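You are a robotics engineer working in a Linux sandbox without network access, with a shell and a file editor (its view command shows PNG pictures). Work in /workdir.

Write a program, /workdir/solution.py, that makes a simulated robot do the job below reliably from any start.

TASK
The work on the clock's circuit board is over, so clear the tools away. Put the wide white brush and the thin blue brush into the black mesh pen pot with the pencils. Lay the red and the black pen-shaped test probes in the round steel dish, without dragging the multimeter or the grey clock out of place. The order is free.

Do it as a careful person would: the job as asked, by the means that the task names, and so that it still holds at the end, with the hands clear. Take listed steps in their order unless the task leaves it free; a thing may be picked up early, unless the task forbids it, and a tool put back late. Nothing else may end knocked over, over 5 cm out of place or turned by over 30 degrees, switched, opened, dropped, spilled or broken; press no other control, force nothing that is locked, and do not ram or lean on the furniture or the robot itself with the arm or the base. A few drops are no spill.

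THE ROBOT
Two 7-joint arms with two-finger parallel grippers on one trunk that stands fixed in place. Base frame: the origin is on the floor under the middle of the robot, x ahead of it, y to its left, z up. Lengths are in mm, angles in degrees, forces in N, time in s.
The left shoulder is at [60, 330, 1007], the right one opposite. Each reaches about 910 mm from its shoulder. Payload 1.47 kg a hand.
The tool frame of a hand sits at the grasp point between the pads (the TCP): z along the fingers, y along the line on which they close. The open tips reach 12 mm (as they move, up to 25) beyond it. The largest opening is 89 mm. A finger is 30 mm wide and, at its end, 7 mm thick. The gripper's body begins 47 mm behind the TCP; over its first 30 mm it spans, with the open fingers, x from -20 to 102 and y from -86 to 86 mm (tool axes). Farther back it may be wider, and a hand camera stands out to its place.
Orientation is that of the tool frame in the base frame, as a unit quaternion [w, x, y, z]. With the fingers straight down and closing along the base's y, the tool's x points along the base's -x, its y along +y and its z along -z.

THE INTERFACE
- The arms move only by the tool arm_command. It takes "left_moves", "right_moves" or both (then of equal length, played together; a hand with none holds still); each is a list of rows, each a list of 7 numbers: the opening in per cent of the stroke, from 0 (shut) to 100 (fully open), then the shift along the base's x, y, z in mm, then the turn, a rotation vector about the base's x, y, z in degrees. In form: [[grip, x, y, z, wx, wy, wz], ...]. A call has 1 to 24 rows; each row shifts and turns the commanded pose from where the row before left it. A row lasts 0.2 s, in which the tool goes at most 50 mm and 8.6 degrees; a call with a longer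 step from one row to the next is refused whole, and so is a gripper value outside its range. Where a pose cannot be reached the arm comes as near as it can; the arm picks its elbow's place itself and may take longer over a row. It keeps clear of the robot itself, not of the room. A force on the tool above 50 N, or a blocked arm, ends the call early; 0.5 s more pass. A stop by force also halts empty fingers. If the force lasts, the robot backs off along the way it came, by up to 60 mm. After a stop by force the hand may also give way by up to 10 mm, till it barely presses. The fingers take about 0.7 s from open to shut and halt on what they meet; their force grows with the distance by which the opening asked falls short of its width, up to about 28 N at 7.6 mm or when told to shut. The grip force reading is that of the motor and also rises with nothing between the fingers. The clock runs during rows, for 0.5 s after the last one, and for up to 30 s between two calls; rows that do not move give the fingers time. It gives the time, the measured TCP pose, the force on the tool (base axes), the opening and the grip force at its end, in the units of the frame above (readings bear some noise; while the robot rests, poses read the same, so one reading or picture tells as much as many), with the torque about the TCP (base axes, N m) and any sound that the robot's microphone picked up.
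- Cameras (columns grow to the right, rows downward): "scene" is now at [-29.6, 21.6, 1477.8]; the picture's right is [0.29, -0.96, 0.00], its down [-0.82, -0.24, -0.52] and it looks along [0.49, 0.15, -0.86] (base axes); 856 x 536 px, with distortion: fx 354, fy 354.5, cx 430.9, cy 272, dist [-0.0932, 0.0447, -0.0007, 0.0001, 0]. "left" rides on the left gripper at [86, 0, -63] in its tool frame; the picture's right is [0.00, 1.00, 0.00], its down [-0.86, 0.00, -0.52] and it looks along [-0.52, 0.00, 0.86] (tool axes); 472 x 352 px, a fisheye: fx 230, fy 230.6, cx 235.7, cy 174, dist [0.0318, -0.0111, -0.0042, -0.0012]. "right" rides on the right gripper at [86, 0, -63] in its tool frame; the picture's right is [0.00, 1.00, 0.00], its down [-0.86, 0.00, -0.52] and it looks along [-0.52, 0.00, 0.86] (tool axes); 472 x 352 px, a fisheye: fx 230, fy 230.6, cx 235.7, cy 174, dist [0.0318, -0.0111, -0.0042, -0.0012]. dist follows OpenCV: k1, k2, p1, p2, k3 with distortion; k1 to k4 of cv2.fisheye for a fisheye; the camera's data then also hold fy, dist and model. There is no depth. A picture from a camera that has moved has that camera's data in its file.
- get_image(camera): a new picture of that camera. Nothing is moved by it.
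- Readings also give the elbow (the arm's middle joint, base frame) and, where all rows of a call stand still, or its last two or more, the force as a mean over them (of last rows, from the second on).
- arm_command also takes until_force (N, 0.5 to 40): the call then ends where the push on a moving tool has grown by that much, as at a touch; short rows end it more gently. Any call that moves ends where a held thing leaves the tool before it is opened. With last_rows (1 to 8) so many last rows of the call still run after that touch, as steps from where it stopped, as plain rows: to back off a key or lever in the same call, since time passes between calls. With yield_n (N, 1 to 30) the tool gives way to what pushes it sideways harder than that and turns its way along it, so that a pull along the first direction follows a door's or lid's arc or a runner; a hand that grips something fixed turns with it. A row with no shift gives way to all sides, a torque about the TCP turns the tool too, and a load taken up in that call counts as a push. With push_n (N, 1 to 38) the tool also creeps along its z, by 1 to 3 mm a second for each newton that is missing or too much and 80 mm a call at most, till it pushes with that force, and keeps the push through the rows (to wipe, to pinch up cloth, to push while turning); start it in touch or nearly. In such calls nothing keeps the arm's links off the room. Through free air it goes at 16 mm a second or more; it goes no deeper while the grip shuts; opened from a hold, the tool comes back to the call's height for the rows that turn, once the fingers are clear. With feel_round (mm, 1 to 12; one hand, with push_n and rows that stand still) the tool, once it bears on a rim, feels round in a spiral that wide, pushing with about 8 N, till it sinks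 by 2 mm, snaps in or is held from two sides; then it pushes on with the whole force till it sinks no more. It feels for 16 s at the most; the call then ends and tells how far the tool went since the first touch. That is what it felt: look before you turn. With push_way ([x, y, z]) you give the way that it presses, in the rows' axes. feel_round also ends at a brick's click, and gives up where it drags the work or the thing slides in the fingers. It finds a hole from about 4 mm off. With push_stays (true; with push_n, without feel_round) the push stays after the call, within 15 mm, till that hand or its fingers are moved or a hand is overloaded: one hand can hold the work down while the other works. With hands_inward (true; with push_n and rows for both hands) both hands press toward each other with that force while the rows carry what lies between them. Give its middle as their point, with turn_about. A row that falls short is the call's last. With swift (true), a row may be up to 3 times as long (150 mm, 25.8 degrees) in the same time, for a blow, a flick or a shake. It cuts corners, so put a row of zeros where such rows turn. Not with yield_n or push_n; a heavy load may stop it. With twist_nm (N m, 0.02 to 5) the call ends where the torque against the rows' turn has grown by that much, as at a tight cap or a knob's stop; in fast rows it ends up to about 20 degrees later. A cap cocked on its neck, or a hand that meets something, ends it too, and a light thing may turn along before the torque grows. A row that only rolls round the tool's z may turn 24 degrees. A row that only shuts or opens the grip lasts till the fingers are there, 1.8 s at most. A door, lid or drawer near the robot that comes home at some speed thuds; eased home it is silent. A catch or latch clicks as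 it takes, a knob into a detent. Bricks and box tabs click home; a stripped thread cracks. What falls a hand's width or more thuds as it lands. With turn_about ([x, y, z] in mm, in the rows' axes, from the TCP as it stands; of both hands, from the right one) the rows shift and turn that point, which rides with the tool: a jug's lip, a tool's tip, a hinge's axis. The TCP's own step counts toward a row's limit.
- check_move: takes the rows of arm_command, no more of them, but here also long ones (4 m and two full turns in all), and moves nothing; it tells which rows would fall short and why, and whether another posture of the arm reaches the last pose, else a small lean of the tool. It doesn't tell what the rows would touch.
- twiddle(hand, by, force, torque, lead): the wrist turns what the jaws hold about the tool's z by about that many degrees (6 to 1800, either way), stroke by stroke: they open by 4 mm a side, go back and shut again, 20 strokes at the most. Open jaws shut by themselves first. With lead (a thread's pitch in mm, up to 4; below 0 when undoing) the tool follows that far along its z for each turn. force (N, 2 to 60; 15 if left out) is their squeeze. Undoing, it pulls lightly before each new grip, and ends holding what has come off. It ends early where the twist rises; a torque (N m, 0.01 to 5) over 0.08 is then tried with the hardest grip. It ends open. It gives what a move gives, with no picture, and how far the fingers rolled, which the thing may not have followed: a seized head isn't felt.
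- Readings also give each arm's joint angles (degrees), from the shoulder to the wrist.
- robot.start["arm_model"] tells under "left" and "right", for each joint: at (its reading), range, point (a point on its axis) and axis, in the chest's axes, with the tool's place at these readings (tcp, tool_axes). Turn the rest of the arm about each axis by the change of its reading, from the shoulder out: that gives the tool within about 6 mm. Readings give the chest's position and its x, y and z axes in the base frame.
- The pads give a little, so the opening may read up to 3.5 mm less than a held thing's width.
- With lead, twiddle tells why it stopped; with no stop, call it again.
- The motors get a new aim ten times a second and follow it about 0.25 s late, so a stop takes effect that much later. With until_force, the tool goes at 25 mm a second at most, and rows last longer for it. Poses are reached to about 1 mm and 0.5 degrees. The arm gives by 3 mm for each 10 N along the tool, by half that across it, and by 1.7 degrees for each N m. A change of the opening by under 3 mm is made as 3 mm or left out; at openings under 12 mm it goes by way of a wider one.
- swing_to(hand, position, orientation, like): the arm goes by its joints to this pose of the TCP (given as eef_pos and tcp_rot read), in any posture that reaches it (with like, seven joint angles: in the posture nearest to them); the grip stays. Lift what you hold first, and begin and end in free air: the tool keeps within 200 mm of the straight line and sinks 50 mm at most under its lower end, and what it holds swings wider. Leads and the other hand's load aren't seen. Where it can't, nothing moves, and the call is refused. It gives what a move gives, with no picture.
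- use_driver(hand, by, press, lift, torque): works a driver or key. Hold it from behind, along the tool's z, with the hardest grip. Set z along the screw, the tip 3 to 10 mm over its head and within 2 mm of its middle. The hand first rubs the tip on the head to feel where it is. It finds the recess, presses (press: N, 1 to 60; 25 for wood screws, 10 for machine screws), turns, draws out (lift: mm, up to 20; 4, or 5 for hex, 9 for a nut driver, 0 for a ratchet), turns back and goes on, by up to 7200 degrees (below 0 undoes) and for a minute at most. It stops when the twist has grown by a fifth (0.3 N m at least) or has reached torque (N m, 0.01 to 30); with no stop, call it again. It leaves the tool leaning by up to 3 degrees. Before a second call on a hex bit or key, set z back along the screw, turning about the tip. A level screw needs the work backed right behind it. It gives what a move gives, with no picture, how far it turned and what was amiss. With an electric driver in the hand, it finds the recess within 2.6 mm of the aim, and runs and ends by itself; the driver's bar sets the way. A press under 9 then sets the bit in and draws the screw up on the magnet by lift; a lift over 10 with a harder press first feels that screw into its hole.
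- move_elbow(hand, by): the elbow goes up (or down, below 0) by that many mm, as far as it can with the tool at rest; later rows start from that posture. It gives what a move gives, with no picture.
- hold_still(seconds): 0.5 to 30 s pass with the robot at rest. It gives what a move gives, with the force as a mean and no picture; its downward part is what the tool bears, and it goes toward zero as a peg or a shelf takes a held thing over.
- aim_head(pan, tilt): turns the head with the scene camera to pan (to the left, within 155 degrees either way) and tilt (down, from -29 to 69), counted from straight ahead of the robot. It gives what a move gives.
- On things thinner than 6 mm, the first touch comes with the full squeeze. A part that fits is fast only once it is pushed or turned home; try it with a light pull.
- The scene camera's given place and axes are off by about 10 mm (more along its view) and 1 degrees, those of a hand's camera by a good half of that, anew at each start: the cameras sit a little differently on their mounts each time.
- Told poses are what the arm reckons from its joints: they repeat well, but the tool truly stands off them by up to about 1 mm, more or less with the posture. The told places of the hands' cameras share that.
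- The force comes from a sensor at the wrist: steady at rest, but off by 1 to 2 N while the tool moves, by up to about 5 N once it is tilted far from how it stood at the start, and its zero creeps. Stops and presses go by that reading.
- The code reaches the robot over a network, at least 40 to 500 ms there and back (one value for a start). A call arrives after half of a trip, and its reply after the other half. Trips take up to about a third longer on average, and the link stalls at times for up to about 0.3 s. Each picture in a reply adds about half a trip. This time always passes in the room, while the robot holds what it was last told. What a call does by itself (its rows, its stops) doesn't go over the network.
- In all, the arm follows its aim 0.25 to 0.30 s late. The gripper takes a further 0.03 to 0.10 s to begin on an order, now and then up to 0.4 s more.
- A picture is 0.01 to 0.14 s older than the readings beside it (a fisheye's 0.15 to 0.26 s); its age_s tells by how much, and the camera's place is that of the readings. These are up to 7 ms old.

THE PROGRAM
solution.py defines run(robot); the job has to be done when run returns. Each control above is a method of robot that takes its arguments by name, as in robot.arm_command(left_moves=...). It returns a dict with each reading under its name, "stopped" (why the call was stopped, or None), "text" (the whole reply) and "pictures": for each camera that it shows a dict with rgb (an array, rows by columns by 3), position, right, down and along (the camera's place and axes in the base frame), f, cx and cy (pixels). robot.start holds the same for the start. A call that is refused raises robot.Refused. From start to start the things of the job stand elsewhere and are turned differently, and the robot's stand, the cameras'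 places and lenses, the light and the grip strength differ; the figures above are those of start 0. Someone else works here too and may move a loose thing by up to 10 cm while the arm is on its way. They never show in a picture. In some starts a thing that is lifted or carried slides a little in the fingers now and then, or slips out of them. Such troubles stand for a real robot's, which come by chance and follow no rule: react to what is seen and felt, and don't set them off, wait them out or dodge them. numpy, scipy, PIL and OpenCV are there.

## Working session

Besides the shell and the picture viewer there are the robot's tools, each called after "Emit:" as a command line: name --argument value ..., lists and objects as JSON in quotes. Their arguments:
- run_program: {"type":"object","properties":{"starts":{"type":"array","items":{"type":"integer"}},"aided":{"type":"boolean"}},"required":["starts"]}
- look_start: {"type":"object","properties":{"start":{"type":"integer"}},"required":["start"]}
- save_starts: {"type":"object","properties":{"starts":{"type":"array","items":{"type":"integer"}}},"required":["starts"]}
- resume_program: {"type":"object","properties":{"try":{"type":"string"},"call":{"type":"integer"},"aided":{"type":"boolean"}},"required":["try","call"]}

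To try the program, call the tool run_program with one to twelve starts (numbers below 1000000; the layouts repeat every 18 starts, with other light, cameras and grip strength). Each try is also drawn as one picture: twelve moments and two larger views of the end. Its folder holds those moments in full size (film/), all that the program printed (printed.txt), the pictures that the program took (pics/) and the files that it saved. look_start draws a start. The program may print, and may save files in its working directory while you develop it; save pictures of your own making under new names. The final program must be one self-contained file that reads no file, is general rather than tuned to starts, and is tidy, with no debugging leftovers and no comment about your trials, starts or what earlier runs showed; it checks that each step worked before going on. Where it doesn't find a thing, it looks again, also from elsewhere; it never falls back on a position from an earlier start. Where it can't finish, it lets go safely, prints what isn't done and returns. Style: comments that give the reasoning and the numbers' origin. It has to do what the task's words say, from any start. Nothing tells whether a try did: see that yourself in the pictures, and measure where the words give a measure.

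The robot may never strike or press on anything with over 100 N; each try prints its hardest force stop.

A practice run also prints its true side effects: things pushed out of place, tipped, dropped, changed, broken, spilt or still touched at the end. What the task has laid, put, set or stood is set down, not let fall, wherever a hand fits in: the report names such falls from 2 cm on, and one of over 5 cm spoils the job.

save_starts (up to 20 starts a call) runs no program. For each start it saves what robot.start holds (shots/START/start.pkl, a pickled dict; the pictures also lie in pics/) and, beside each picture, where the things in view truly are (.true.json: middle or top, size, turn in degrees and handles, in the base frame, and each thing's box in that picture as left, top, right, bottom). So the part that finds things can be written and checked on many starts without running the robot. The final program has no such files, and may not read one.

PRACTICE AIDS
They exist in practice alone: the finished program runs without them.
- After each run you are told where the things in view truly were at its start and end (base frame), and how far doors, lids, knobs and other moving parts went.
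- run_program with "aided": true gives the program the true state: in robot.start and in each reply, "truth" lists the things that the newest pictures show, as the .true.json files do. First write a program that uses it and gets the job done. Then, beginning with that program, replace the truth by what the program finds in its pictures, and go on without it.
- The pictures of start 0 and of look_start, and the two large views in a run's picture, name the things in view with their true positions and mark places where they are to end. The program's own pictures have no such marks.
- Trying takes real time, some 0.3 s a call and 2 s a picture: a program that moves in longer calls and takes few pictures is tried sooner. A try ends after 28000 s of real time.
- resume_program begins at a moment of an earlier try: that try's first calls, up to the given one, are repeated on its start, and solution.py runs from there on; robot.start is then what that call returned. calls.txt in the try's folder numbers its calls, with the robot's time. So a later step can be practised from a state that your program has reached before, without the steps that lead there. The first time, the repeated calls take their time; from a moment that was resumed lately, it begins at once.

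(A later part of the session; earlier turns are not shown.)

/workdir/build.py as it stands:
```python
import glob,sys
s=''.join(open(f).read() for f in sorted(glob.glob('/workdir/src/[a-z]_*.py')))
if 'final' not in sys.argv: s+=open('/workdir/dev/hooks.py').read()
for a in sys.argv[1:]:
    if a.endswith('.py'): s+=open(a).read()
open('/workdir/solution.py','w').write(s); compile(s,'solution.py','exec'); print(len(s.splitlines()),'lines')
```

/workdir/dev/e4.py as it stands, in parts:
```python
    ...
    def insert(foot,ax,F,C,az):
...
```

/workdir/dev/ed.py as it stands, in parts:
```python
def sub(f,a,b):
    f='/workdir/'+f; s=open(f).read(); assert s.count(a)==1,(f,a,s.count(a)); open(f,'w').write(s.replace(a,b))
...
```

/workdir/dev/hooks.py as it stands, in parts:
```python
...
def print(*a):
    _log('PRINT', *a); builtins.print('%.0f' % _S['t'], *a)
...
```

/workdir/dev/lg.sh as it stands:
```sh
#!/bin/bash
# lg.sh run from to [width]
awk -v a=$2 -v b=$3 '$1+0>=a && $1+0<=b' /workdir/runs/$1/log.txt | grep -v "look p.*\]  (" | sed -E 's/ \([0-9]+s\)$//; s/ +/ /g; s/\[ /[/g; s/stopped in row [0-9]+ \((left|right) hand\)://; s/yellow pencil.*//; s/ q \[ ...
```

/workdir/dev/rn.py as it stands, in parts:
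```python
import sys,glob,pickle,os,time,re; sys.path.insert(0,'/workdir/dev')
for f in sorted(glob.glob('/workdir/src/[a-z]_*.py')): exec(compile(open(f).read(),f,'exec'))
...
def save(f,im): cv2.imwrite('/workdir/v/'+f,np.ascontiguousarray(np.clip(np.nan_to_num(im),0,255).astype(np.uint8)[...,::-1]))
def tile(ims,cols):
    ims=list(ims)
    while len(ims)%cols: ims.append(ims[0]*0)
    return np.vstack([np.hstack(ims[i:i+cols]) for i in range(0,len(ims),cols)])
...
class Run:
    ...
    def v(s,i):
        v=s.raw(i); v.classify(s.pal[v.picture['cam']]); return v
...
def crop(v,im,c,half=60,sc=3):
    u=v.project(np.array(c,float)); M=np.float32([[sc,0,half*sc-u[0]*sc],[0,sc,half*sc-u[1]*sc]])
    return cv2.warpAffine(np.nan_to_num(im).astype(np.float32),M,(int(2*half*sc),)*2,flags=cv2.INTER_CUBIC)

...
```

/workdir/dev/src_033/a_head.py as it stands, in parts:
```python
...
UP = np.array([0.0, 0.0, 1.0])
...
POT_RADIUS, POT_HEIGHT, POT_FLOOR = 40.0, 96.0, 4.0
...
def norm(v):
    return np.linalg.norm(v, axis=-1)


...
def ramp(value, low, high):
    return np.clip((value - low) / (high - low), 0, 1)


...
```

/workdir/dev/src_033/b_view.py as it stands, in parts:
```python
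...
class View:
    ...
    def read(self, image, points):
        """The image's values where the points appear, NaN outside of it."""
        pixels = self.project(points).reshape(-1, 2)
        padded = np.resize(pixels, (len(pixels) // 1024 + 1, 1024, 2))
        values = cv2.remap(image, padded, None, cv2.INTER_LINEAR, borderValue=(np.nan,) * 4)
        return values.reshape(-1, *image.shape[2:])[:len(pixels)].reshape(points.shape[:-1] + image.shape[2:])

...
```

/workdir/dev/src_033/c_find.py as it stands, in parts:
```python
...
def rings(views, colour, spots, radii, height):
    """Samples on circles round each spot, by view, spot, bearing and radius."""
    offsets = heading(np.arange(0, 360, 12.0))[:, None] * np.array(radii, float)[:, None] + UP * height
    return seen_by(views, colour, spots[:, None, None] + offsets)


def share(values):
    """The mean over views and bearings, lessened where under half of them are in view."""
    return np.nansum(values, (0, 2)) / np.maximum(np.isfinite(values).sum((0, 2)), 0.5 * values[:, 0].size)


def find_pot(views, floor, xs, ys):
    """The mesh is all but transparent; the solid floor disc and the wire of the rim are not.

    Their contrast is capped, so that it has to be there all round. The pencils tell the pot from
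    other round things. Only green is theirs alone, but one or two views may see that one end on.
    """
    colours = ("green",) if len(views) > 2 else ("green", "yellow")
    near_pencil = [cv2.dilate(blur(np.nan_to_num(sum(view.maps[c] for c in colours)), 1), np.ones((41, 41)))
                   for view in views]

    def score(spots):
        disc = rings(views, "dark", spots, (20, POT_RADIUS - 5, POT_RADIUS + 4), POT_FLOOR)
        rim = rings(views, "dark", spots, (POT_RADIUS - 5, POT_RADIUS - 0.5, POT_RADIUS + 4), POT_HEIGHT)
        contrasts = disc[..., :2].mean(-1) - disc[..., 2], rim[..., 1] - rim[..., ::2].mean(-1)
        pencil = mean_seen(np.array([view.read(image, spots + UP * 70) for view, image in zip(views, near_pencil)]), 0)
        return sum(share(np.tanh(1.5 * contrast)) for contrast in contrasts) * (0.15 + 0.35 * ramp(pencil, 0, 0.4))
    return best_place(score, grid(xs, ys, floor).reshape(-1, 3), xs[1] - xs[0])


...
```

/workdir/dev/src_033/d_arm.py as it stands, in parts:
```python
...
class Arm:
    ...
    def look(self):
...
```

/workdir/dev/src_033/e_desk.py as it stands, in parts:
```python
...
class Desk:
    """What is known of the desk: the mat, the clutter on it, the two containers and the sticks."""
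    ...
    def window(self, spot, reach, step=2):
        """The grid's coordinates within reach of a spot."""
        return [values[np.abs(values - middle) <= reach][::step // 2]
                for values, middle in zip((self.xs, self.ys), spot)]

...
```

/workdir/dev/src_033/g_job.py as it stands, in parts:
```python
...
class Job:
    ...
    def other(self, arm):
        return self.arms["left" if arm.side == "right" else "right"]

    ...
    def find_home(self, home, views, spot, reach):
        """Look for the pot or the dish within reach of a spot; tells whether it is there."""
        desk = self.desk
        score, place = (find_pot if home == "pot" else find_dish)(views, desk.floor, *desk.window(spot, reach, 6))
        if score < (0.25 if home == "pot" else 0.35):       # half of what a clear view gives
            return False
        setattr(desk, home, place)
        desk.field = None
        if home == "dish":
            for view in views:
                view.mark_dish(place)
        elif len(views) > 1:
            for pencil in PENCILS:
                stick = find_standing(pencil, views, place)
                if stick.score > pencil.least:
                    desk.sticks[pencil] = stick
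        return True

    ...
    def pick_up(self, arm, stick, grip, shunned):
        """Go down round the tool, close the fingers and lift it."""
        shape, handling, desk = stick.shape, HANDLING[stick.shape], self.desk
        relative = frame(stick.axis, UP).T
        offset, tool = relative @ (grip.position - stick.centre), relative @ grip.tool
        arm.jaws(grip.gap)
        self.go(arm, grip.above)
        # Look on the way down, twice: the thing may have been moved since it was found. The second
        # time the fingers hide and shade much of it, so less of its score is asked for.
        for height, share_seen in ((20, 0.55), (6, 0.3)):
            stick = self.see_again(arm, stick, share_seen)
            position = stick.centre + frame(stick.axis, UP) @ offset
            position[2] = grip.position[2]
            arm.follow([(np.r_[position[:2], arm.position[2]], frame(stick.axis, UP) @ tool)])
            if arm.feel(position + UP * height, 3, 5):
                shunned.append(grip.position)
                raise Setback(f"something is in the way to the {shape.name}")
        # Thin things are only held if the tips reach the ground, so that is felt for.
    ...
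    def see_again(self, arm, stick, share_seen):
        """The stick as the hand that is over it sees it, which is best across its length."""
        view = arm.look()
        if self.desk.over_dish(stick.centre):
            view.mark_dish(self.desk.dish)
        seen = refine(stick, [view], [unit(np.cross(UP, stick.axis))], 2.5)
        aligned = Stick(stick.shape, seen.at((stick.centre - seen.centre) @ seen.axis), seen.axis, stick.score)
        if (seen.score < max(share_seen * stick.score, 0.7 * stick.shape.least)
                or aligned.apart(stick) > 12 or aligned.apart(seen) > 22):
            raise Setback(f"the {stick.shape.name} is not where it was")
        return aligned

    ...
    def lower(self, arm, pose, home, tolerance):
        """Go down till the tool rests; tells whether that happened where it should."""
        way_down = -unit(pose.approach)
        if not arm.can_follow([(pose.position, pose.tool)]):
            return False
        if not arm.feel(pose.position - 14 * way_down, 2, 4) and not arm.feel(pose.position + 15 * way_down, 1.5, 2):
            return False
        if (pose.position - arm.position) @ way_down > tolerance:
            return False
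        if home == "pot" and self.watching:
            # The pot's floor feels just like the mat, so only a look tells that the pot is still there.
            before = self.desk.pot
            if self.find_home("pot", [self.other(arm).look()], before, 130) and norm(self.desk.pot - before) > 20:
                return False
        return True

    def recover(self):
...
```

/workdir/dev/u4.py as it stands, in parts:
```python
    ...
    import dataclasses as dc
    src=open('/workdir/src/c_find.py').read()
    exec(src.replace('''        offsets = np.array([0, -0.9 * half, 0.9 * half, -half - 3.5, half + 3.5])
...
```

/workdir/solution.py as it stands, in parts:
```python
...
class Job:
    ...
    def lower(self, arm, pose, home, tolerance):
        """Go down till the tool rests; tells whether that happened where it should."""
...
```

```bash
cd /workdir && cat dev/ed.py && cat > /tmp/e.py <<'E'
import sys; sys.path.insert(0,'/workdir/dev')
from ed import *
sub('src/c_find.py','''def find_pot(views, floor, xs, ys):''','''def mat_showing(views, spots):
    """What share of the pot's floor, were it at each spot, shows bare mat: about a quarter if it is 30 mm off."""
    return share(rings(views, "mat", spots, (12, 22, 32), POT_FLOOR).mean(-1))


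def find_pot(views, floor, xs, ys):''')
sub('src/c_find.py','''        return sum(share(np.tanh(1.5 * contrast)) for contrast in contrasts) * (0.15 + 0.35 * ramp(pencil, 0, 0.4))
''','''        trust = (0.15 + 0.35 * ramp(pencil, 0, 0.4)) * (1 - 0.5 * ramp(mat_showing(views, spots), 0.08, 0.25))
        return trust * sum(share(np.tanh(1.5 * contrast)) for contrast in contrasts)
''')
sub('src/g_job.py','''        desk = self.desk
        score, place = (find_pot if home == "pot" else find_dish)(views, desk.floor, *desk.window(spot, reach, 6))
''','''        desk, (xs, ys) = self.desk, self.desk.window(spot, reach, 6)
        score, place = (find_pot if home == "pot" else find_dish)(views, desk.floor, xs[xs > desk.front], ys)
''')
sub('src/g_job.py','''        if home == "pot" and self.watching:
            # The pot's floor feels just like the mat, so only a look tells that the pot is still there.
            before = self.desk.pot
            if self.find_home("pot", [self.other(arm).look()], before, 130) and norm(self.desk.pot - before) > 20:
                return False
        return True
''','''        if home == "pot" and self.watching:
            # The pot's floor feels just like the mat, so only a look tells that the pot is still there.
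            return mat_showing([self.other(arm).look()], self.desk.pot[None])[0] < 0.15
        return True
''')
E
python /tmp/e.py && cat > /tmp/a.py <<'E'
import sys; sys.path.insert(0,'/workdir/dev')
from rn import *
pat=sys.argv[1]
for d in sorted(glob.glob('/workdir/runs/%s_start*'%pat)):
    try: R=Run(os.path.basename(d))
    except Exception as e: print(d,'skip'); continue
    L=R.log.split('\n'); D=Desk(R.floor)
    D.front=float(re.search(r'edges ([\d.]+)',R.log).group(1))
    pot=None; last=None; out=[]
    for k,l in enumerate(L):
        m=re.search(r'look p(\d+)',l)
        if m: last=int(m.group(1))
        m=re.search(r'find_home pot (\w+) \[([^\]]*)\] sc ([\d.]+) n(\d+)',l)
        if not m: continue
        p=np.array(m.group(2).split(),float); n=int(m.group(4))
        if n>3:
            if pot is not None: continue
            pot=p; V=[R.v(i) for i in range(n)]; xs,ys=D.window(np.array([D.front+200,-50]),300,6)
        else:
            V=[R.v(i) for i in range(last-n+1,last+1)]; xs,ys=D.window(pot,130,6)
        w=find_pot(V,R.floor,xs[xs>D.front],ys)
        out.append('n%d %.2f>%.2f d%.0f m%.2f'%(n,float(m.group(3)),w[0],norm(w[1]-pot),mat_showing(V,pot[None])[0]))
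    print(d[-3:],' | '.join(out),flush=True)
E
time python /tmp/a.py '03[23]'
```

```text
def sub(f,a,b):
    f='/workdir/'+f; s=open(f).read(); assert s.count(a)==1,(f,a,s.count(a)); open(f,'w').write(s.replace(a,b))
def between(f,a,b,new):
    f='/workdir/'+f; s=open(f).read(); assert s.count(a)==1,(f,a,s.count(a)); i=s.index(a); j=s.index(b,i+1) if b else len(s); open(f,'w').write(s[:i]+new+s[j:])
121 n6 0.37>0.37 d0 m0.00 | n3 0.37>0.36 d1 m0.00 | n1 0.35>0.35 d1 m0.00 | n1 0.28>0.28 d1 m0.03 | n3 0.37>0.37 d1 m0.01 | n1 0.39>0.39 d1 m0.04 | n1 0.36>0.36 d2 m0.03 | n3 0.39>0.39 d1 m0.01
122 n6 0.49>0.49 d0 m0.00 | n3 0.51>0.51 d0 m0.00 | n1 0.56>0.56 d3 m0.00 | n1 0.55>0.55 d4 m0.02 | n3 0.54>0.54 d2 m0.02 | n2 0.58>0.58 d3 m0.01 | n1 0.53>0.53 d4 m0.00 | n3 0.50>0.50 d2 m0.02 | n3 0.49>0.49 d3 m0.00 | n3 0.49>0.49 d1 m0.01
112 n6 0.47>0.47 d1 m0.00 | n3 0.48>0.48 d1 m0.00 | n2 0.45>0.44 d2 m0.00 | n1 0.44>0.44 d5 m0.00 | n3 0.41>0.41 d2 m0.02 | n2 0.47>0.47 d3 m0.00 | n1 0.42>0.42 d5 m0.00 | n3 0.42>0.42 d3 m0.01
113 n6 0.51>0.51 d0 m0.00 | n3 0.44>0.44 d1 m0.00 | n2 0.54>0.54 d2 m0.00 | n1 0.56>0.56 d2 m0.00 | n3 0.44>0.44 d1 m0.02 | n2 0.48>0.48 d2 m0.02 | n1 0.52>0.52 d3 m0.01 | n3 0.40>0.40 d1 m0.02
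114 n6 0.42>0.42 d0 m0.00 | n3 0.40>0.40 d1 m0.00 | n1 0.50>0.50 d2 m0.00 | n1 0.43>0.43 d2 m0.04 | n3 0.46>0.46 d1 m0.02 | n1 0.52>0.52 d2 m0.04 | n1 0.48>0.48 d2 m0.04 | n3 0.41>0.41 d0 m0.01
115 n6 0.49>0.49 d0 m0.00 | n3 0.33>0.33 d1 m0.00 | n2 0.51>0.51 d1 m0.00 | n1 0.51>0.51 d1 m0.02 | n3 0.39>0.39 d2 m0.02 | n2 0.51>0.51 d1 m0.00 | n1 0.43>0.43 d2 m0.00 | n3 0.38>0.38 d1 m0.01
116 n6 0.35>0.35 d0 m0.00 | n3 0.36>0.36 d0 m0.00 | n2 0.49>0.49 d1 m0.00 | n1 0.44>0.44 d1 m0.01 | n3 0.31>0.31 d1 m0.02 | n2 0.39>0.39 d0 m0.03 | n1 0.43>0.42 d1 m0.02 | n3 0.35>0.35 d1 m0.02 | n2 0.41>0.41 d1 m0.03 | n1 0.41>0.40 d1 m0.02 | n3 0.33>0.33 d1 m0.02 | n2 0.43>0.43 d0 m0.03 | n1 0.42>0.37 d1 m0.02 | n3 0.33>0.33 d1 m0.02 | n2 0.42>0.42 d0 m0.03 | n1 0.42>0.42 d1 m0.02 | n3 0.34>0.34 d1 m0.02 | n2 0.44>0.44 d0 m0.03 | n1 0.43>0.41 d0 m0.01 | n3 0.34>0.34 d1 m0.02 | n2 0.42>0.42 d0 m0.03 | n1 0.42>0.42 d1 m0.02 | n3 0.28>0.28 d1 m0.02
117 n6 0.48>0.48 d0 m0.00 | n3 0.51>0.51 d1 m0.00 | n3 0.53>0.53 d1 m0.00 | n1 0.49>0.49 d1 m0.00 | n1 0.49>0.49 d0 m0.02 | n3 0.45>0.45 d1 m0.03 | n2 0.39>0.39 d0 m0.04 | n1 0.38>0.30 d2 m0.03 | n3 0.46>0.46 d1 m0.02 | n1 0.39>0.38 d1 m0.03 | n1 0.36>0.37 d1 m0.02 | n3 0.43>0.43 d1 m0.01
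118 n6 0.51>0.51 d0 m0.00 | n3 0.53>0.53 d1 m0.00 | n3 0.46>0.46 d1 m0.00 | n3 0.47>0.47 d1 m0.00 | n1 0.52>0.52 d2 m0.00 | n1 0.37>0.38 d5 m0.04 | n3 0.51>0.51 d0 m0.01 | n2 0.46>0.46 d2 m0.02 | n1 0.34>0.34 d6 m0.02 | n3 0.45>0.45 d2 m0.01
119 n6 0.44>0.44 d0 m0.00 | n3 0.39>0.39 d1 m0.00 | n1 0.44>0.44 d0 m0.00 | n1 0.42>0.43 d1 m0.02 | n3 0.46>0.46 d1 m0.01 | n1 0.47>0.47 d0 m0.00 | n1 0.37>0.37 d0 m0.00 | n3 0.38>0.38 d1 m0.01
120 n6 0.45>0.45 d0 m0.00 | n3 0.47>0.47 d1 m0.00 | n3 0.50>0.50 d1 m0.00 | n2 0.53>0.53 d2 m0.00 | n1 0.54>0.54 d2 m0.03 | n3 0.44>0.44 d1 m0.01 | n2 0.44>0.44 d2 m0.03 | n1 0.46>0.46 d3 m0.03 | n3 0.43>0.43 d1 m0.01
123 n6 0.45>0.45 d0 m0.00 | n3 0.46>0.46 d1 m0.00 | n2 0.50>0.50 d1 m0.00 | n1 0.40>0.40 d0 m0.00 | n3 0.40>0.40 d2 m0.02 | n2 0.35>0.35 d1 m0.03 | n1 0.35>0.35 d12 m0.02 | n2 0.36>0.36 d2 m0.04 | n2 0.35>0.35 d1 m0.02 | n1 0.39>0.39 d1 m0.02 | n3 0.38>0.38 d1 m0.01
124 n6 0.55>0.55 d0 m0.00 | n3 0.51>0.51 d1 m0.00 | n2 0.54>0.54 d3 m0.00 | n1 0.43>0.43 d4 m0.03 | n3 0.53>0.53 d1 m0.02 | n2 0.55>0.55 d3 m0.04 | n1 0.50>0.50 d4 m0.06 | n3 0.51>0.52 d1 m0.02
125 n6 0.56>0.56 d0 m0.00 | n3 0.54>0.54 d2 m0.00 | n3 0.56>0.56 d1 m0.00 | n1 0.59>0.59 d3 m0.00 | n1 0.48>0.48 d4 m0.05 | n3 0.57>0.57 d2 m0.01 | n1 0.61>0.61 d3 m0.05 | n1 0.44>0.43 d3 m0.03 | n3 0.52>0.52 d2 m0.01
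real	0m51.847s
user	0m50.635s
sys	0m1.660s
```

```bash
cd /workdir && sh dev/lg.sh 033_start118 330 400 160; ls runs/033_start117/ | grep -v pkl; ls runs/033_start117/film | tail -4
```

```text
 330 follow right [640.2 -183.6 847.7] gap 5.1 F [0.1, 0.6, 0.2] 
 330 carry clear 44 elbow [245.0, -253.0, 1226.9]
 334 feel to [640.2 -184. 792. ] right [640.7 -183.5 791.6] gap 5.1 F [-0.1, 0.1, 0.2] 
 337 feel to [640.2 -184. 763. ] right [640.7 -183.2 779.6] gap 5.1 F [0.0, 0.0, 0.4]  the force on
 337 lower True cost 90 z [0. -0. -100.] x [100. -0. 0.] off [0.5 0.8 1.6] blue brush [620.6 -183.2 757.7] [-100 0 0] sc 0.00
 338 jaws right [640.7 -183.2 779.6] gap 17.9 F [-0.1, 0.0, 0.1] 
 339 follow right [640. -183.9 803.4] gap 17.9 F [-0.1, 0.1, 0.0] 
 340 jaws right [640.2 -183.7 803.3] gap 17.9 F [-0.1, 0.2, 0.1] 
 342 follow right [641.1 -183.3 828. ] gap 17.9 F [-0.1, 0.1, -0.1] 
 360 find_home pot True [581.9 -80.6 753.1] sc 0.46 n3 
 360 find_stick blue brush [622.2 -185.3 756.1] [-100 1 0] sc 0.92 home False
 360 choose_grip right pot grip 93 gap 12 s 45 [577.3 -185. 779.1] z [-7. 0. -100.] x [-100. 1. 7.]
 369 jaws right [595.2 -155.3 965.5] gap 12.8 F [-0.2, 0.0, 0.2] 
 373 seen blue brush [623.7 -184.6 756.1] [-100 0 0] sc 0.94 apart 2.0
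 375 follow right [578.1 -184.5 864. ] gap 12.8 F [-0.2, 0.1, 0.2] 
 378 feel to [577.3 -184.5 799.1] right [576.4 -184.6 798.7] gap 12.8 F [-0.1, 0.1, 0.1] 
 379 seen blue brush [623.1 -184.1 756.1] [-100 0 0] sc 0.27 apart 1.0
 379 pick_up SETBACK the blue brush is not where it was
 379 PRINT Setback: the blue brush is not where it was.
calls.txt
film
film.png
log.txt
pics
printed.txt
solution.py
08_386s.png
09_479s.png
10_626s.png
11_743s.png
```

```bash
cd /workdir && cat > /tmp/a.py <<'E'
import glob,re
rows=[]
for d in sorted(glob.glob('/workdir/runs/0[23]*_start*')):
    try: L=open(d+'/log.txt').read().split('\n')
    except: continue
    gap=None;sc=None;seen=[]
    for l in L:
        m=re.search(r'find_stick (\w+ \w+) .* sc ([\d.]+)',l)
        if m: sc=float(m.group(2)); seen=[]
        m=re.search(r'jaws \w+ .* gap ([\d.]+)',l)
        if m: gap=float(m.group(1))
        m=re.search(r'  seen (\w+ \w+) .* sc ([-\d.]+) apart ([\d.]+)',l)
        if m and sc:
            seen.append(float(m.group(2)))
            if len(seen)==2: rows.append((m.group(1),seen[1],seen[1]/sc,seen[0]/sc,gap,d.split('/')[-1],l[:5]))
for n in ('blue brush','white brush','red probe','black probe'):
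    r=sorted([x for x in rows if x[0]==n],key=lambda x:x[1]); print(n,len(r))
    for x in r[:7]: print('   2nd %.2f rel %.2f first rel %.2f gap %s %s %s'%x[1:])
    print('   first lowest',[round(x[3],2) for x in sorted(r,key=lambda x:x[3])[:6]])
E
python /tmp/a.py
```

```text
blue brush 53
   2nd 0.27 rel 0.29 first rel 1.02 gap 12.8 033_start118   379
   2nd 0.42 rel 0.46 first rel 1.01 gap 12.8 033_start118   421
   2nd 0.52 rel 0.56 first rel 0.92 gap 19.2 033_start125   382
   2nd 0.55 rel 0.64 first rel 1.07 gap 12.9 033_start116   334
   2nd 0.65 rel 0.77 first rel 0.95 gap 18.6 029_start63   344
   2nd 0.66 rel 0.73 first rel 0.93 gap 19.7 030_start9   505
   2nd 0.66 rel 0.72 first rel 0.96 gap 19.2 033_start112   314
   first lowest [0.78, 0.91, 0.92, 0.93, 0.93, 0.95]
white brush 40
   2nd 0.71 rel 0.95 first rel 1.04 gap 38.4 033_start116  1012
   2nd 0.71 rel 0.93 first rel 1.12 gap 39.6 033_start125   487
   2nd 0.73 rel 0.95 first rel 1.00 gap 38.7 029_start54   394
   2nd 0.73 rel 0.97 first rel 0.97 gap 38.7 029_start76   449
   2nd 0.73 rel 0.95 first rel 1.01 gap 38.8 033_start116   731
   2nd 0.73 rel 0.97 first rel 1.04 gap 38.8 033_start116   870
   2nd 0.74 rel 0.97 first rel 1.01 gap 39.1 020_start46   510
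   first lowest [0.95, 0.97, 0.97, 0.99, 1.0, 1.0]
red probe 35
   2nd 0.49 rel 0.79 first rel 1.03 gap 14.3 020_start59   248
   2nd 0.66 rel 1.00 first rel 1.05 gap 15.1 029_start77   201
   2nd 0.66 rel 1.02 first rel 1.25 gap 21.6 033_start113   219
   2nd 0.71 rel 0.85 first rel 0.98 gap 21.1 020_start47   223
   2nd 0.75 rel 0.91 first rel 1.01 gap 22.1 029_start65   204
   2nd 0.76 rel 0.89 first rel 1.02 gap 21.6 029_start56   223
   2nd 0.76 rel 0.89 first rel 1.06 gap 21.6 029_start76   231
   first lowest [0.97, 0.98, 1.0, 1.01, 1.02, 1.02]
black probe 37
   2nd 0.34 rel 0.39 first rel 1.07 gap 15.2 020_start58   131
   2nd 0.40 rel 0.75 first rel 0.92 gap 21.2 020_start40   417
   2nd 0.43 rel 0.50 first rel 1.05 gap 14.8 033_start112   128
   2nd 0.48 rel 0.62 first rel 0.86 gap 22.0 030_start6   176
   2nd 0.53 rel 1.02 first rel 0.85 gap 21.6 020_start40   221
   2nd 0.62 rel 0.83 first rel 1.20 gap 21.6 029_start66   124
   2nd 0.66 rel 0.85 first rel 1.09 gap 21.8 033_start120   125
   first lowest [0.85, 0.86, 0.92, 1.01, 1.01, 1.05]
```

View /workdir/runs/033_start117/film.png

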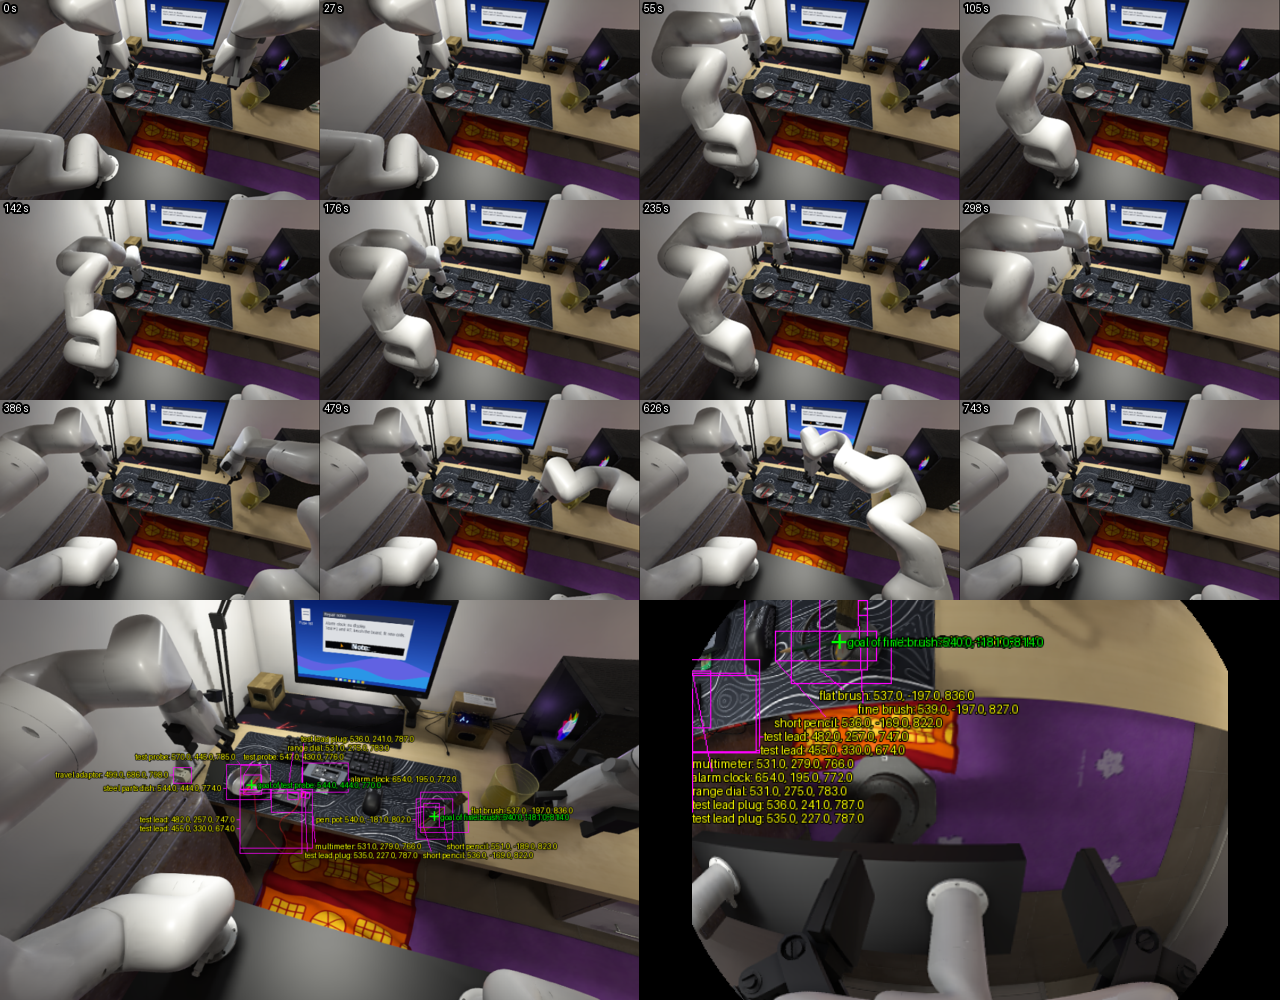

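```bash
cd /workdir && cat > /tmp/a.py <<'E'
import sys; sys.path.insert(0,'/workdir/dev')
from rn import *
ims=[]
for d in sorted(glob.glob('/workdir/runs/%s_start*'%sys.argv[1])):
    R=Run(os.path.basename(d)); L=R.log.split('\n')
    for k,l in enumerate(L):
        m=re.search(r'look p(\d+)',l)
        if m: last=int(m.group(1))
        m=re.search(r'find_home dish (\w+) \[([^\]]*)\] sc ([\d.]+) n3',l)
        if m: n=last; p=np.array(m.group(2).split(),float)
    v=R.v(n); im=crop(v,255*(v.rgb/255)**0.75,p+UP*25,half=85,sc=2.2); cv2.putText(im,d[-3:],(4,18),0,.6,(255,255,0),2); ims.append(im)
save('a.png',tile(ims,4))
E
python /tmp/a.py '03[23]'
```

```text
(no output)
```

View /workdir/v/a.png

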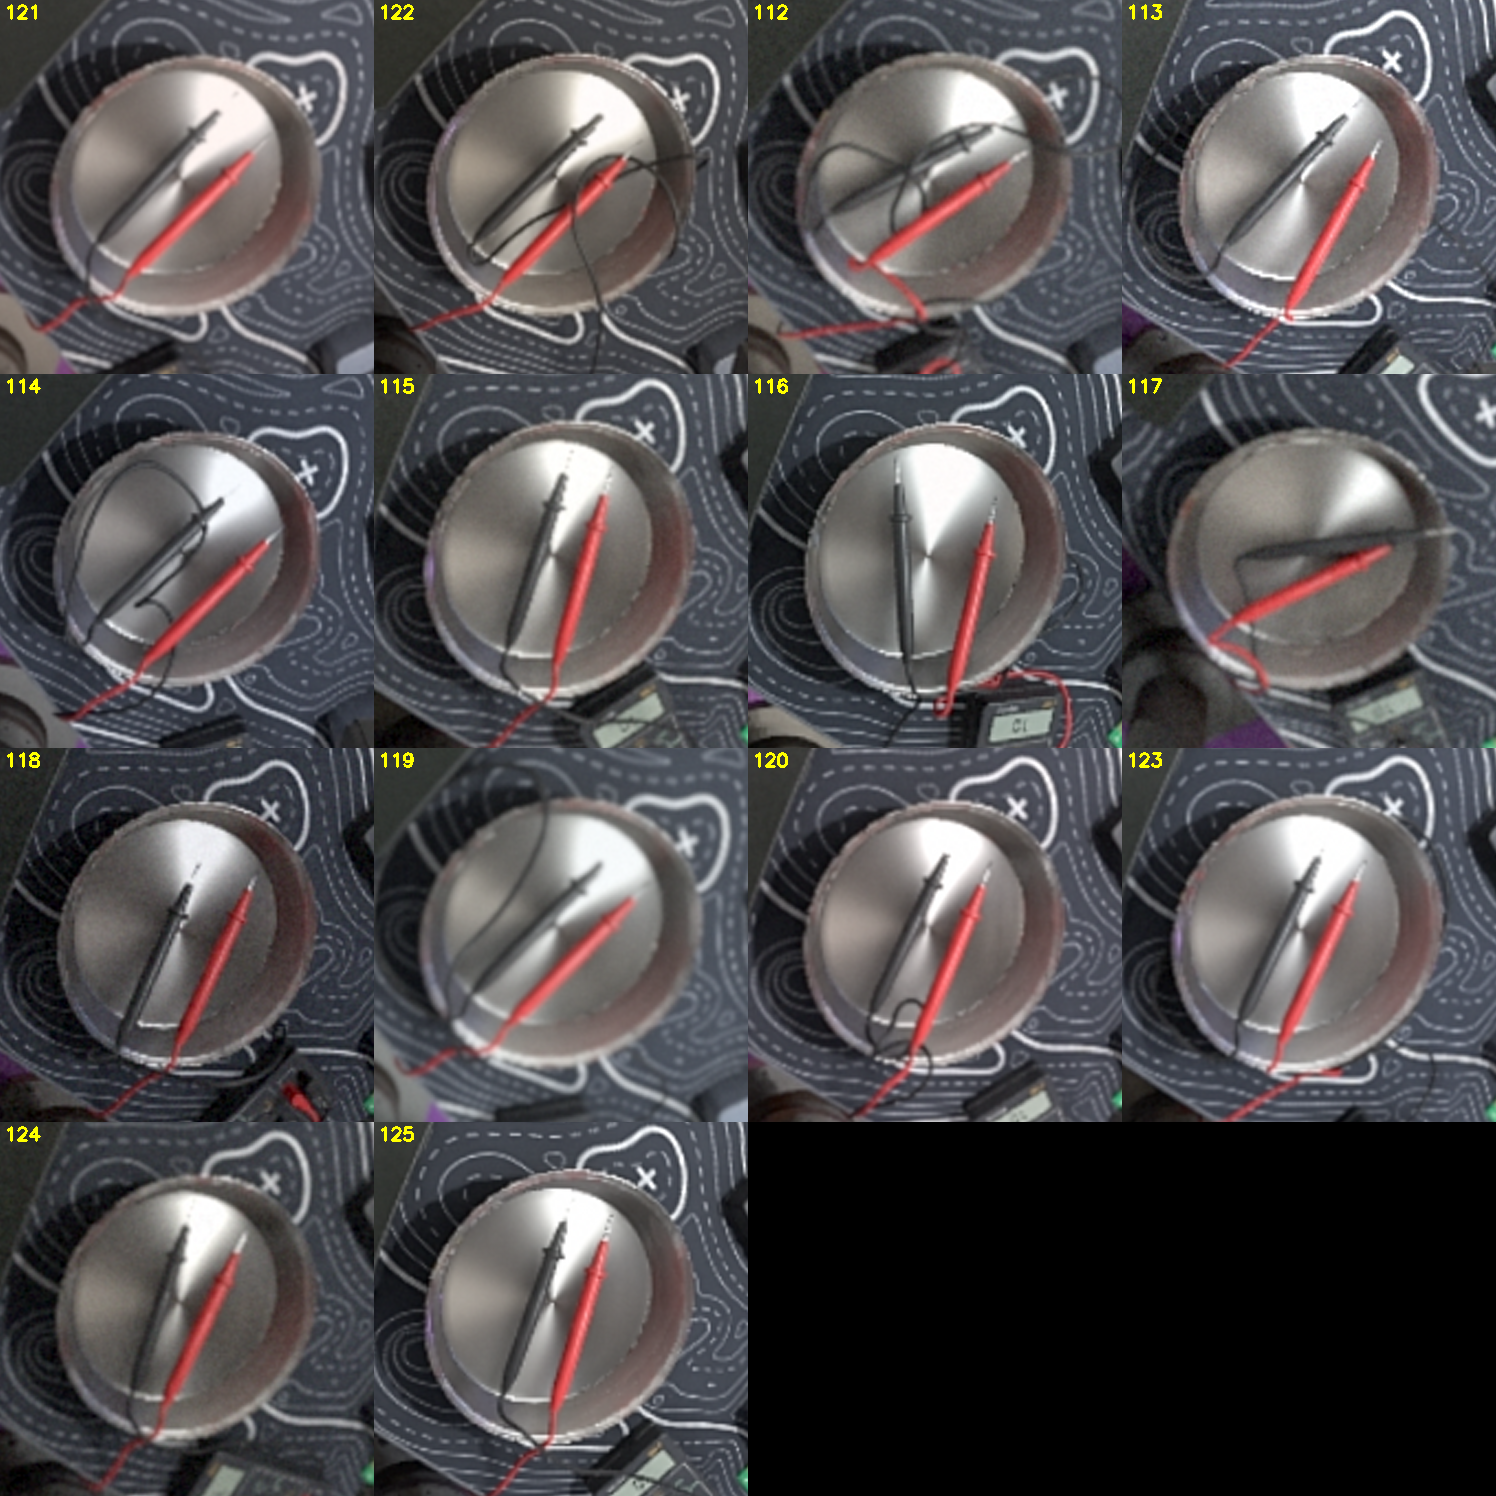

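```bash
cd /workdir && python - <<'E'
import sys; sys.path.insert(0,'/workdir/dev')
from ed import *
sub('src/g_job.py','((20, 0.55), (6, 0.3))','((20, 0.55), (6, 0.2))')
sub('src/g_job.py','0.7 * stick.shape.least)','0.5 * stick.shape.least)')
E
cat dev/sm.sh; for r in 033_start115 033_start123 032_start122; do echo == $r; grep -E "lower|choose_grip|find_stick|PRINT|see_in_hand" runs/$r/log.txt | awk '$1>100' | sed -E 's/ \([0-9]+s\)$//; s/ +/ /g; s/\[ /[/g; s/ q \[[^]]*\]//; s/ z \[[^]]*\] x \[[^]]*\]//' | cut -c1-130; done
```

```text
#!/bin/bash
# short summary of runs
for r in "$@"; do echo "== $r $(grep END /workdir/runs/$r/log.txt | tr -s ' ')"; grep -E "PRINT|choose_grip|Traceback|Error" /workdir/runs/$r/log.txt | sed -E 's/ +/ /g; s/\[ /[/g; s/ x \[.*//; s/choose_grip //; s/PRINT Setback: /!! /' | cut -c1-110; done
== 033_start115
 119 find_stick black probe [607.6 352.2 758.6] [1 -100 0] sc 0.84 home False
 119 choose_grip left dish grip 2 gap 22 s -6 [606.5 358.2 779.3]
 179 lower True cost 4 off [-0.1 -0. -1.1] black probe [526.9 472.4 775.5] [96 26 -14] sc 0.00
 206 find_stick black probe [526.1 472. 774.7] [96 28 -4] sc 0.58 home True
 227 find_stick red probe [559. 269.9 758.6] [4 -100 0] sc 0.87 home False
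 227 choose_grip left dish grip 5 gap 22 s -22 [558.1 291.9 778.1]
 288 lower True cost 7 off [0.5 -0.2 -1.3] red probe [537.8 446.5 775.3] [90 42 -14] sc 0.00
 315 find_stick black probe [524.5 471.7 775.1] [93 38 -4] sc 0.54 home True
 315 find_stick red probe [532.9 442.7 777.9] [90 43 -9] sc 0.77 home True
 343 find_stick blue brush [621.5 -137.4 756.1] [24 -97 0] sc 0.95 home False
 343 choose_grip right pot grip 12 gap 19 s 46 [632.3 -182.1 778.1]
 409 see_in_hand [-45.8 0. 23.4] [100. 0. 1.] world blue brush [506.2 -263.3 984.8] [18 -2 98] sc 0.00
 427 lower True cost 159 off [-0.8 0.4 0.9] blue brush [460.2 -274.2 841. ] [12 -8 99] sc 0.00
 457 find_stick blue brush [472.1 -245.2 825.4] [50 29 81] sc 0.62 home True
 480 find_stick white brush [580.1 106. 774.7] [-97 15 -20] sc 0.74 home False
 480 choose_grip right pot grip 53 gap 39 s 46 [532.6 112.4 780.7]
 542 see_in_hand [47.8 -0. 10.4] [-99. -0. 15.] world white brush [460.4 -216.1 989.1] [10 7 99] sc 0.00
 559 lower True cost 44 off [0.8 -0.9 -2.1] white brush [450.8 -225.1 843.5] [8 7 99] sc 0.00
 599 find_stick blue brush [474.5 -248.7 827.5] [47 30 83] sc 0.49 home True
 599 find_stick white brush [460.2 -230.3 835.2] [43 26 87] sc 0.36 home True
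== 033_start123
 101 find_stick black probe [734.5 509.7 758.3] [48 -88 0] sc 0.72 home False
 101 choose_grip left dish grip 1 gap 22 s -6 [731.6 515. 777.8]
 150 lower True cost 7 off [0.1 0.3 3.1] black probe [525.2 472.5 779.4] [96 26 -14] sc 0.00
 170 find_stick black probe [525. 472.6 774.3] [97 24 -3] sc 0.51 home True
 189 find_stick red probe [557.2 272. 758.3] [4 -100 0] sc 0.87 home False
 189 choose_grip left dish grip 46 gap 15 s -39 [554.7 311.1 779.7]
 240 lower True cost 19 off [1. 0.2 0.9] red probe [531.7 446.7 777.2] [96 26 -14] sc 0.00
 261 find_stick black probe [524.1 474. 775.1] [97 23 -5] sc 0.50 home True
 261 find_stick red probe [524.1 445.3 779.4] [96 26 -13] sc 0.80 home True
 282 find_stick blue brush [538. -76.8 755.8] [-100 4 0] sc 0.96 home False
 282 choose_grip right pot grip 251 gap 12 s 38 [500.1 -75.2 777.8]
 282 choose_grip right mat NONE
 294 choose_grip left mat NONE
 337 see_in_hand [35.7 0. 21.3] [-100. 0. 0.] world blue brush [471.7 -218.6 985.2] [3 -15 99] sc 0.00
 351 lower True cost 72 off [1.3 0.5 0.4] blue brush [464.5 -192.1 840.3] [-1 -14 99] sc 0.00
 375 find_stick blue brush [481.2 -190.1 827. ] [15 -54 83] sc 0.70 home True
 392 find_stick white brush [583.3 105.5 776.3] [-96 15 -22] sc 0.73 home False
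 392 choose_grip right pot grip 123 gap 39 s 46 [535.5 110.7 782.3]
 437 see_in_hand [45.5 -0. 10.3] [-99. 0. 12.] world white brush [461.9 -181.9 991. ] [-3 0 100] sc 0.00
 451 lower False cost 56 off [-0.1 -0.7 -4.6] white brush [462.8 -181.6 841.2] [-1 0 100] sc 0.00
 485 see_in_hand [45.6 -0. 11.1] [-99. 0. 10.] world white brush [500.3 -213.3 989.3] [-9 -10 99] sc 0.00
 514 see_in_hand [43.6 -0. 11.5] [-99. 0. 12.] world white brush [444.8 -175.3 992.2] [-10 0 99] sc 0.00
 529 lower True cost 190 off [1. 0.6 -2.2] white brush [465.6 -166.6 843.1] [-7 -8 99] sc 0.00
 554 find_stick blue brush [479.2 -186.6 822.3] [-2 54 -84] sc 0.40 home True
 554 find_stick white brush [458.2 -176.4 836.4] [-23 -31 92] sc 0.37 home True
== 032_start122
 115 find_stick black probe [716.9 588.4 759.4] [-8 100 0] sc 0.68 home False
 115 choose_grip left dish grip 7 gap 22 s 5 [716.6 593.3 779.9]
 169 lower True cost 6 off [0.3 -0. -1.5] black probe [527.2 522.3 775.9] [96 25 -14] sc 0.00
 194 find_stick black probe [523.6 521.7 775.4] [96 26 -4] sc 0.55 home True
 215 find_stick red probe [555.9 321. 759.4] [3 -100 0] sc 0.86 home False
 215 choose_grip left dish grip 10 gap 22 s -30 [555. 351. 778.9]
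 269 lower True cost 11 off [0.1 0.1 7.5] red probe [531.5 496. 784.9] [96 26 -14] sc 0.00
 294 find_stick black probe [523.7 521.2 775.4] [96 27 -4] sc 0.50 home True
 294 find_stick red probe [520.7 492.7 782.4] [96 23 -16] sc 0.82 home True
 317 find_stick blue brush [455.3 -116.5 756.9] [19 98 0] sc 0.95 home False
 317 choose_grip right pot grip 38 gap 19 s 43 [463.7 -74.2 779.9]
 376 see_in_hand [43.8 0. 23.9] [-100. -0. -6.] world blue brush [592.9 -124.6 986.9] [-5 -6 100] sc 0.00
 391 lower True cost 6 off [0.1 -0.2 0. ] blue brush [601.4 -113.1 841.7] [-6 -6 100] sc 0.00
 423 find_stick blue brush [601.4 -116.3 840.7] [-9 -8 99] sc 0.67 home True
 441 find_stick white brush [580.8 155.5 776.5] [-97 15 -21] sc 0.74 home False
 441 choose_grip right pot grip 64 gap 39 s 47 [532.4 163.2 781.4]
 494 see_in_hand [52.5 -0. 12. ] [-100. -0. 7.] world white brush [600.7 -114.4 985.4] [-10 2 99] sc 0.00
 511 lower True cost 118 off [-0.7 -0.3 -7.1] white brush [600.8 -102. 839.3] [1 -11 99] sc 0.00
 544 find_stick blue brush [603.1 -119.3 841.1] [-5 -10 99] sc 0.68 home True
 544 find_stick None white brush
 544 find_stick None white brush
 572 find_stick white brush [628.5 -108.1 836. ] [33 -46 82] sc 0.39 home True
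 593 find_stick white brush [625.6 -105.4 830.5] [32 -38 87] sc 0.32 home True
```

```bash
cd /workdir
python build.py && python -c "import ast;ast.parse(open('solution.py').read())" && awk 'length>120' src/*.py
```

```text
1825 lines
```

Emit:
run_program --starts '[134,135]'

```text
start 134: the program ran to its end; ended at 681 s after 370 calls; force stops 0; side effects: none; picture: runs/034_start134/film.png
truly, at the start (base frame, mm): flat brush middle [629.0, 106.0, 774.0], turned 171.0 degrees; pen pot middle [535.0, -195.0, 802.0], turned -12.0 degrees; fine brush middle [467.0, -143.0, 756.0], turned 89.0 degrees; test probe middle [607.0, 271.0, 759.0], turned -88.0 degrees; steel parts dish middle [580.0, 460.0, 774.0], turned -90.0 degrees; test probe middle [744.0, 452.0, 758.0], turned -179.0 degrees; multimeter middle [510.0, 299.0, 766.0], turned -50.0 degrees; alarm clock middle [655.0, 196.0, 772.0], turned -95.0 degrees; test lead plug middle [476.0, 259.0, 787.0], turned -50.0 degrees; test lead plug middle [486.0, 268.0, 787.0], turned -50.0 degrees; range dial middle [507.0, 296.0, 783.0], turned to 135.0 degrees (shut 0.0, open 270.0); short pencil middle [522.0, -197.0, 823.0], turned -12.0 degrees; short pencil middle [548.0, -193.0, 823.0], turned -12.0 degrees; test lead middle [516.0, 335.0, 749.0]; computer mouse middle [597.0, 11.0, 773.0], turned -91.0 degrees; menu mouse button middle [635.0, -6.0, 775.0], slid to -0.0 (shut 0.0, open 1.0)
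truly, at the end (base frame, mm): flat brush middle [547.0, -203.0, 835.0], turned 3.0 degrees; pen pot middle [535.0, -195.0, 802.0], turned -12.0 degrees; fine brush middle [550.0, -200.0, 826.0], turned 0.0 degrees; test probe middle [587.0, 436.0, 782.0], turned 24.0 degrees; steel parts dish middle [580.0, 460.0, 774.0], turned -90.0 degrees; test probe middle [569.0, 477.0, 778.0], turned 46.0 degrees; multimeter middle [510.0, 299.0, 766.0], turned -50.0 degrees; alarm clock middle [655.0, 196.0, 772.0], turned -95.0 degrees; short pencil middle [523.0, -191.0, 822.0], turned -3.0 degrees; test lead plug middle [486.0, 268.0, 787.0], turned -50.0 degrees; test lead plug middle [476.0, 259.0, 787.0], turned -50.0 degrees; range dial middle [507.0, 296.0, 783.0], turned to 135.0 degrees (shut 0.0, open 270.0); short pencil middle [548.0, -189.0, 823.0], turned -16.0 degrees; test lead middle [505.0, 337.0, 753.0]; test lead middle [563.0, 377.0, 765.0]; travel adaptor middle [499.0, 686.0, 798.0], turned -90.0 degrees
truly, parts that move: range dial turns from 0 (shut) to 270 (open) degrees: 135 at the start, 135 to 135 on the way, 135 at the end; menu mouse button slides from 0 (shut) to 1 (open) mm: -0 at the start, -0 to -0 on the way, -0 at the end; main mouse button slides from 0 (shut) to 1 (open) mm: -0 at the start, -0 to -0 on the way, -0 at the end; keypad enter key slides from 0 (shut) to 4 (open) mm: -0 at the start, -0 to -0 on the way, -0 at the end; keypad period key slides from 0 (shut) to 4 (open) mm: -0 at the start, -0 to -0 on the way, -0 at the end; keypad zero key slides from 0 (shut) to 4 (open) mm: -0 at the start, -0 to -0 on the way, -0 at the end; scroll wheel turns from 0 (shut) to 360 (open) degrees: -0 at the start, -0 to -0 on the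 way, -0 at the end; keypad plus key slides from 0 (shut) to 4 (open) mm: -0 at the start, -0 to -0 on the way, -0 at the end
681 Not done: the blue brush is not in the pot.

start 135: the program ran to its end; ended at 592 s after 284 calls; force stops 0; side effects: none; picture: runs/034_start135/film.png
truly, at the start (base frame, mm): flat brush middle [629.0, 107.0, 774.0], turned 171.0 degrees; pen pot middle [540.0, -181.0, 802.0], turned 113.0 degrees; fine brush middle [630.0, -171.0, 756.0], turned -103.0 degrees; test probe middle [607.0, 271.0, 759.0], turned -88.0 degrees; steel parts dish middle [544.0, 444.0, 774.0], turned 9.0 degrees; test probe middle [656.0, 350.0, 759.0], turned -89.0 degrees; multimeter middle [531.0, 279.0, 766.0], turned -5.0 degrees; alarm clock middle [655.0, 196.0, 772.0], turned -95.0 degrees; test lead plug middle [536.0, 240.0, 787.0], turned -5.0 degrees; test lead plug middle [535.0, 227.0, 787.0], turned -5.0 degrees; range dial middle [531.0, 275.0, 783.0], turned to 135.0 degrees (shut 0.0, open 270.0); test lead middle [509.0, 245.0, 734.0]; ribbon cable middle [617.0, 196.0, 777.0], its own corners [[614.0, 204.0, 762.0], [614.0, 187.0, 762.0], [627.0, 188.0, 788.0], [628.0, 205.0, 788.0]], 53% lying open; clock circuit board middle [599.0, 190.0, 757.0], turned -90.0 degrees; test lead middle [475.0, 349.0, 694.0]; contour desk mat middle [650.0, 150.0, 751.0], turned -90.0 degrees
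truly, at the end (base frame, mm): flat brush middle [539.0, -195.0, 836.0], turned -57.0 degrees; pen pot middle [540.0, -181.0, 802.0], turned 113.0 degrees; fine brush middle [542.0, -196.0, 826.0], turned -65.0 degrees; test probe middle [552.0, 432.0, 777.0], turned 15.0 degrees; steel parts dish middle [544.0, 444.0, 774.0], turned 9.0 degrees; test probe middle [533.0, 458.0, 781.0], turned 18.0 degrees; multimeter middle [531.0, 279.0, 766.0], turned -5.0 degrees; alarm clock middle [655.0, 196.0, 772.0], turned -95.0 degrees; short pencil middle [552.0, -188.0, 823.0], turned 107.0 degrees; short pencil middle [538.0, -169.0, 822.0], turned 114.0 degrees; range dial middle [531.0, 275.0, 783.0], turned to 135.0 degrees (shut 0.0, open 270.0); test lead plug middle [536.0, 240.0, 787.0], turned -5.0 degrees; test lead plug middle [535.0, 227.0, 787.0], turned -5.0 degrees; test lead middle [480.0, 249.0, 741.0]; travel adaptor middle [499.0, 686.0, 798.0], turned -90.0 degrees; phone charger middle [547.0, 690.0, 818.0], turned -90.0 degrees
truly, parts that move: range dial turns from 0 (shut) to 270 (open) degrees: 135 at the start, 135 to 135 on the way, 135 at the end; menu mouse button slides from 0 (shut) to 1 (open) mm: -0 at the start, -0 to -0 on the way, -0 at the end; main mouse button slides from 0 (shut) to 1 (open) mm: -0 at the start, -0 to -0 on the way, -0 at the end; keypad enter key slides from 0 (shut) to 4 (open) mm: -0 at the start, -0 to -0 on the way, -0 at the end; keypad period key slides from 0 (shut) to 4 (open) mm: -0 at the start, -0 to -0 on the way, -0 at the end; keypad three key slides from 0 (shut) to 4 (open) mm: -0 at the start, -0 to -0 on the way, -0 at the end; scroll wheel turns from 0 (shut) to 360 (open) degrees: -0 at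 the start, -0 to -0 on the way, -0 at the end; keypad plus key slides from 0 (shut) to 4 (open) mm: -0 at the start, -0 to -0 on the way, -0 at the end
```

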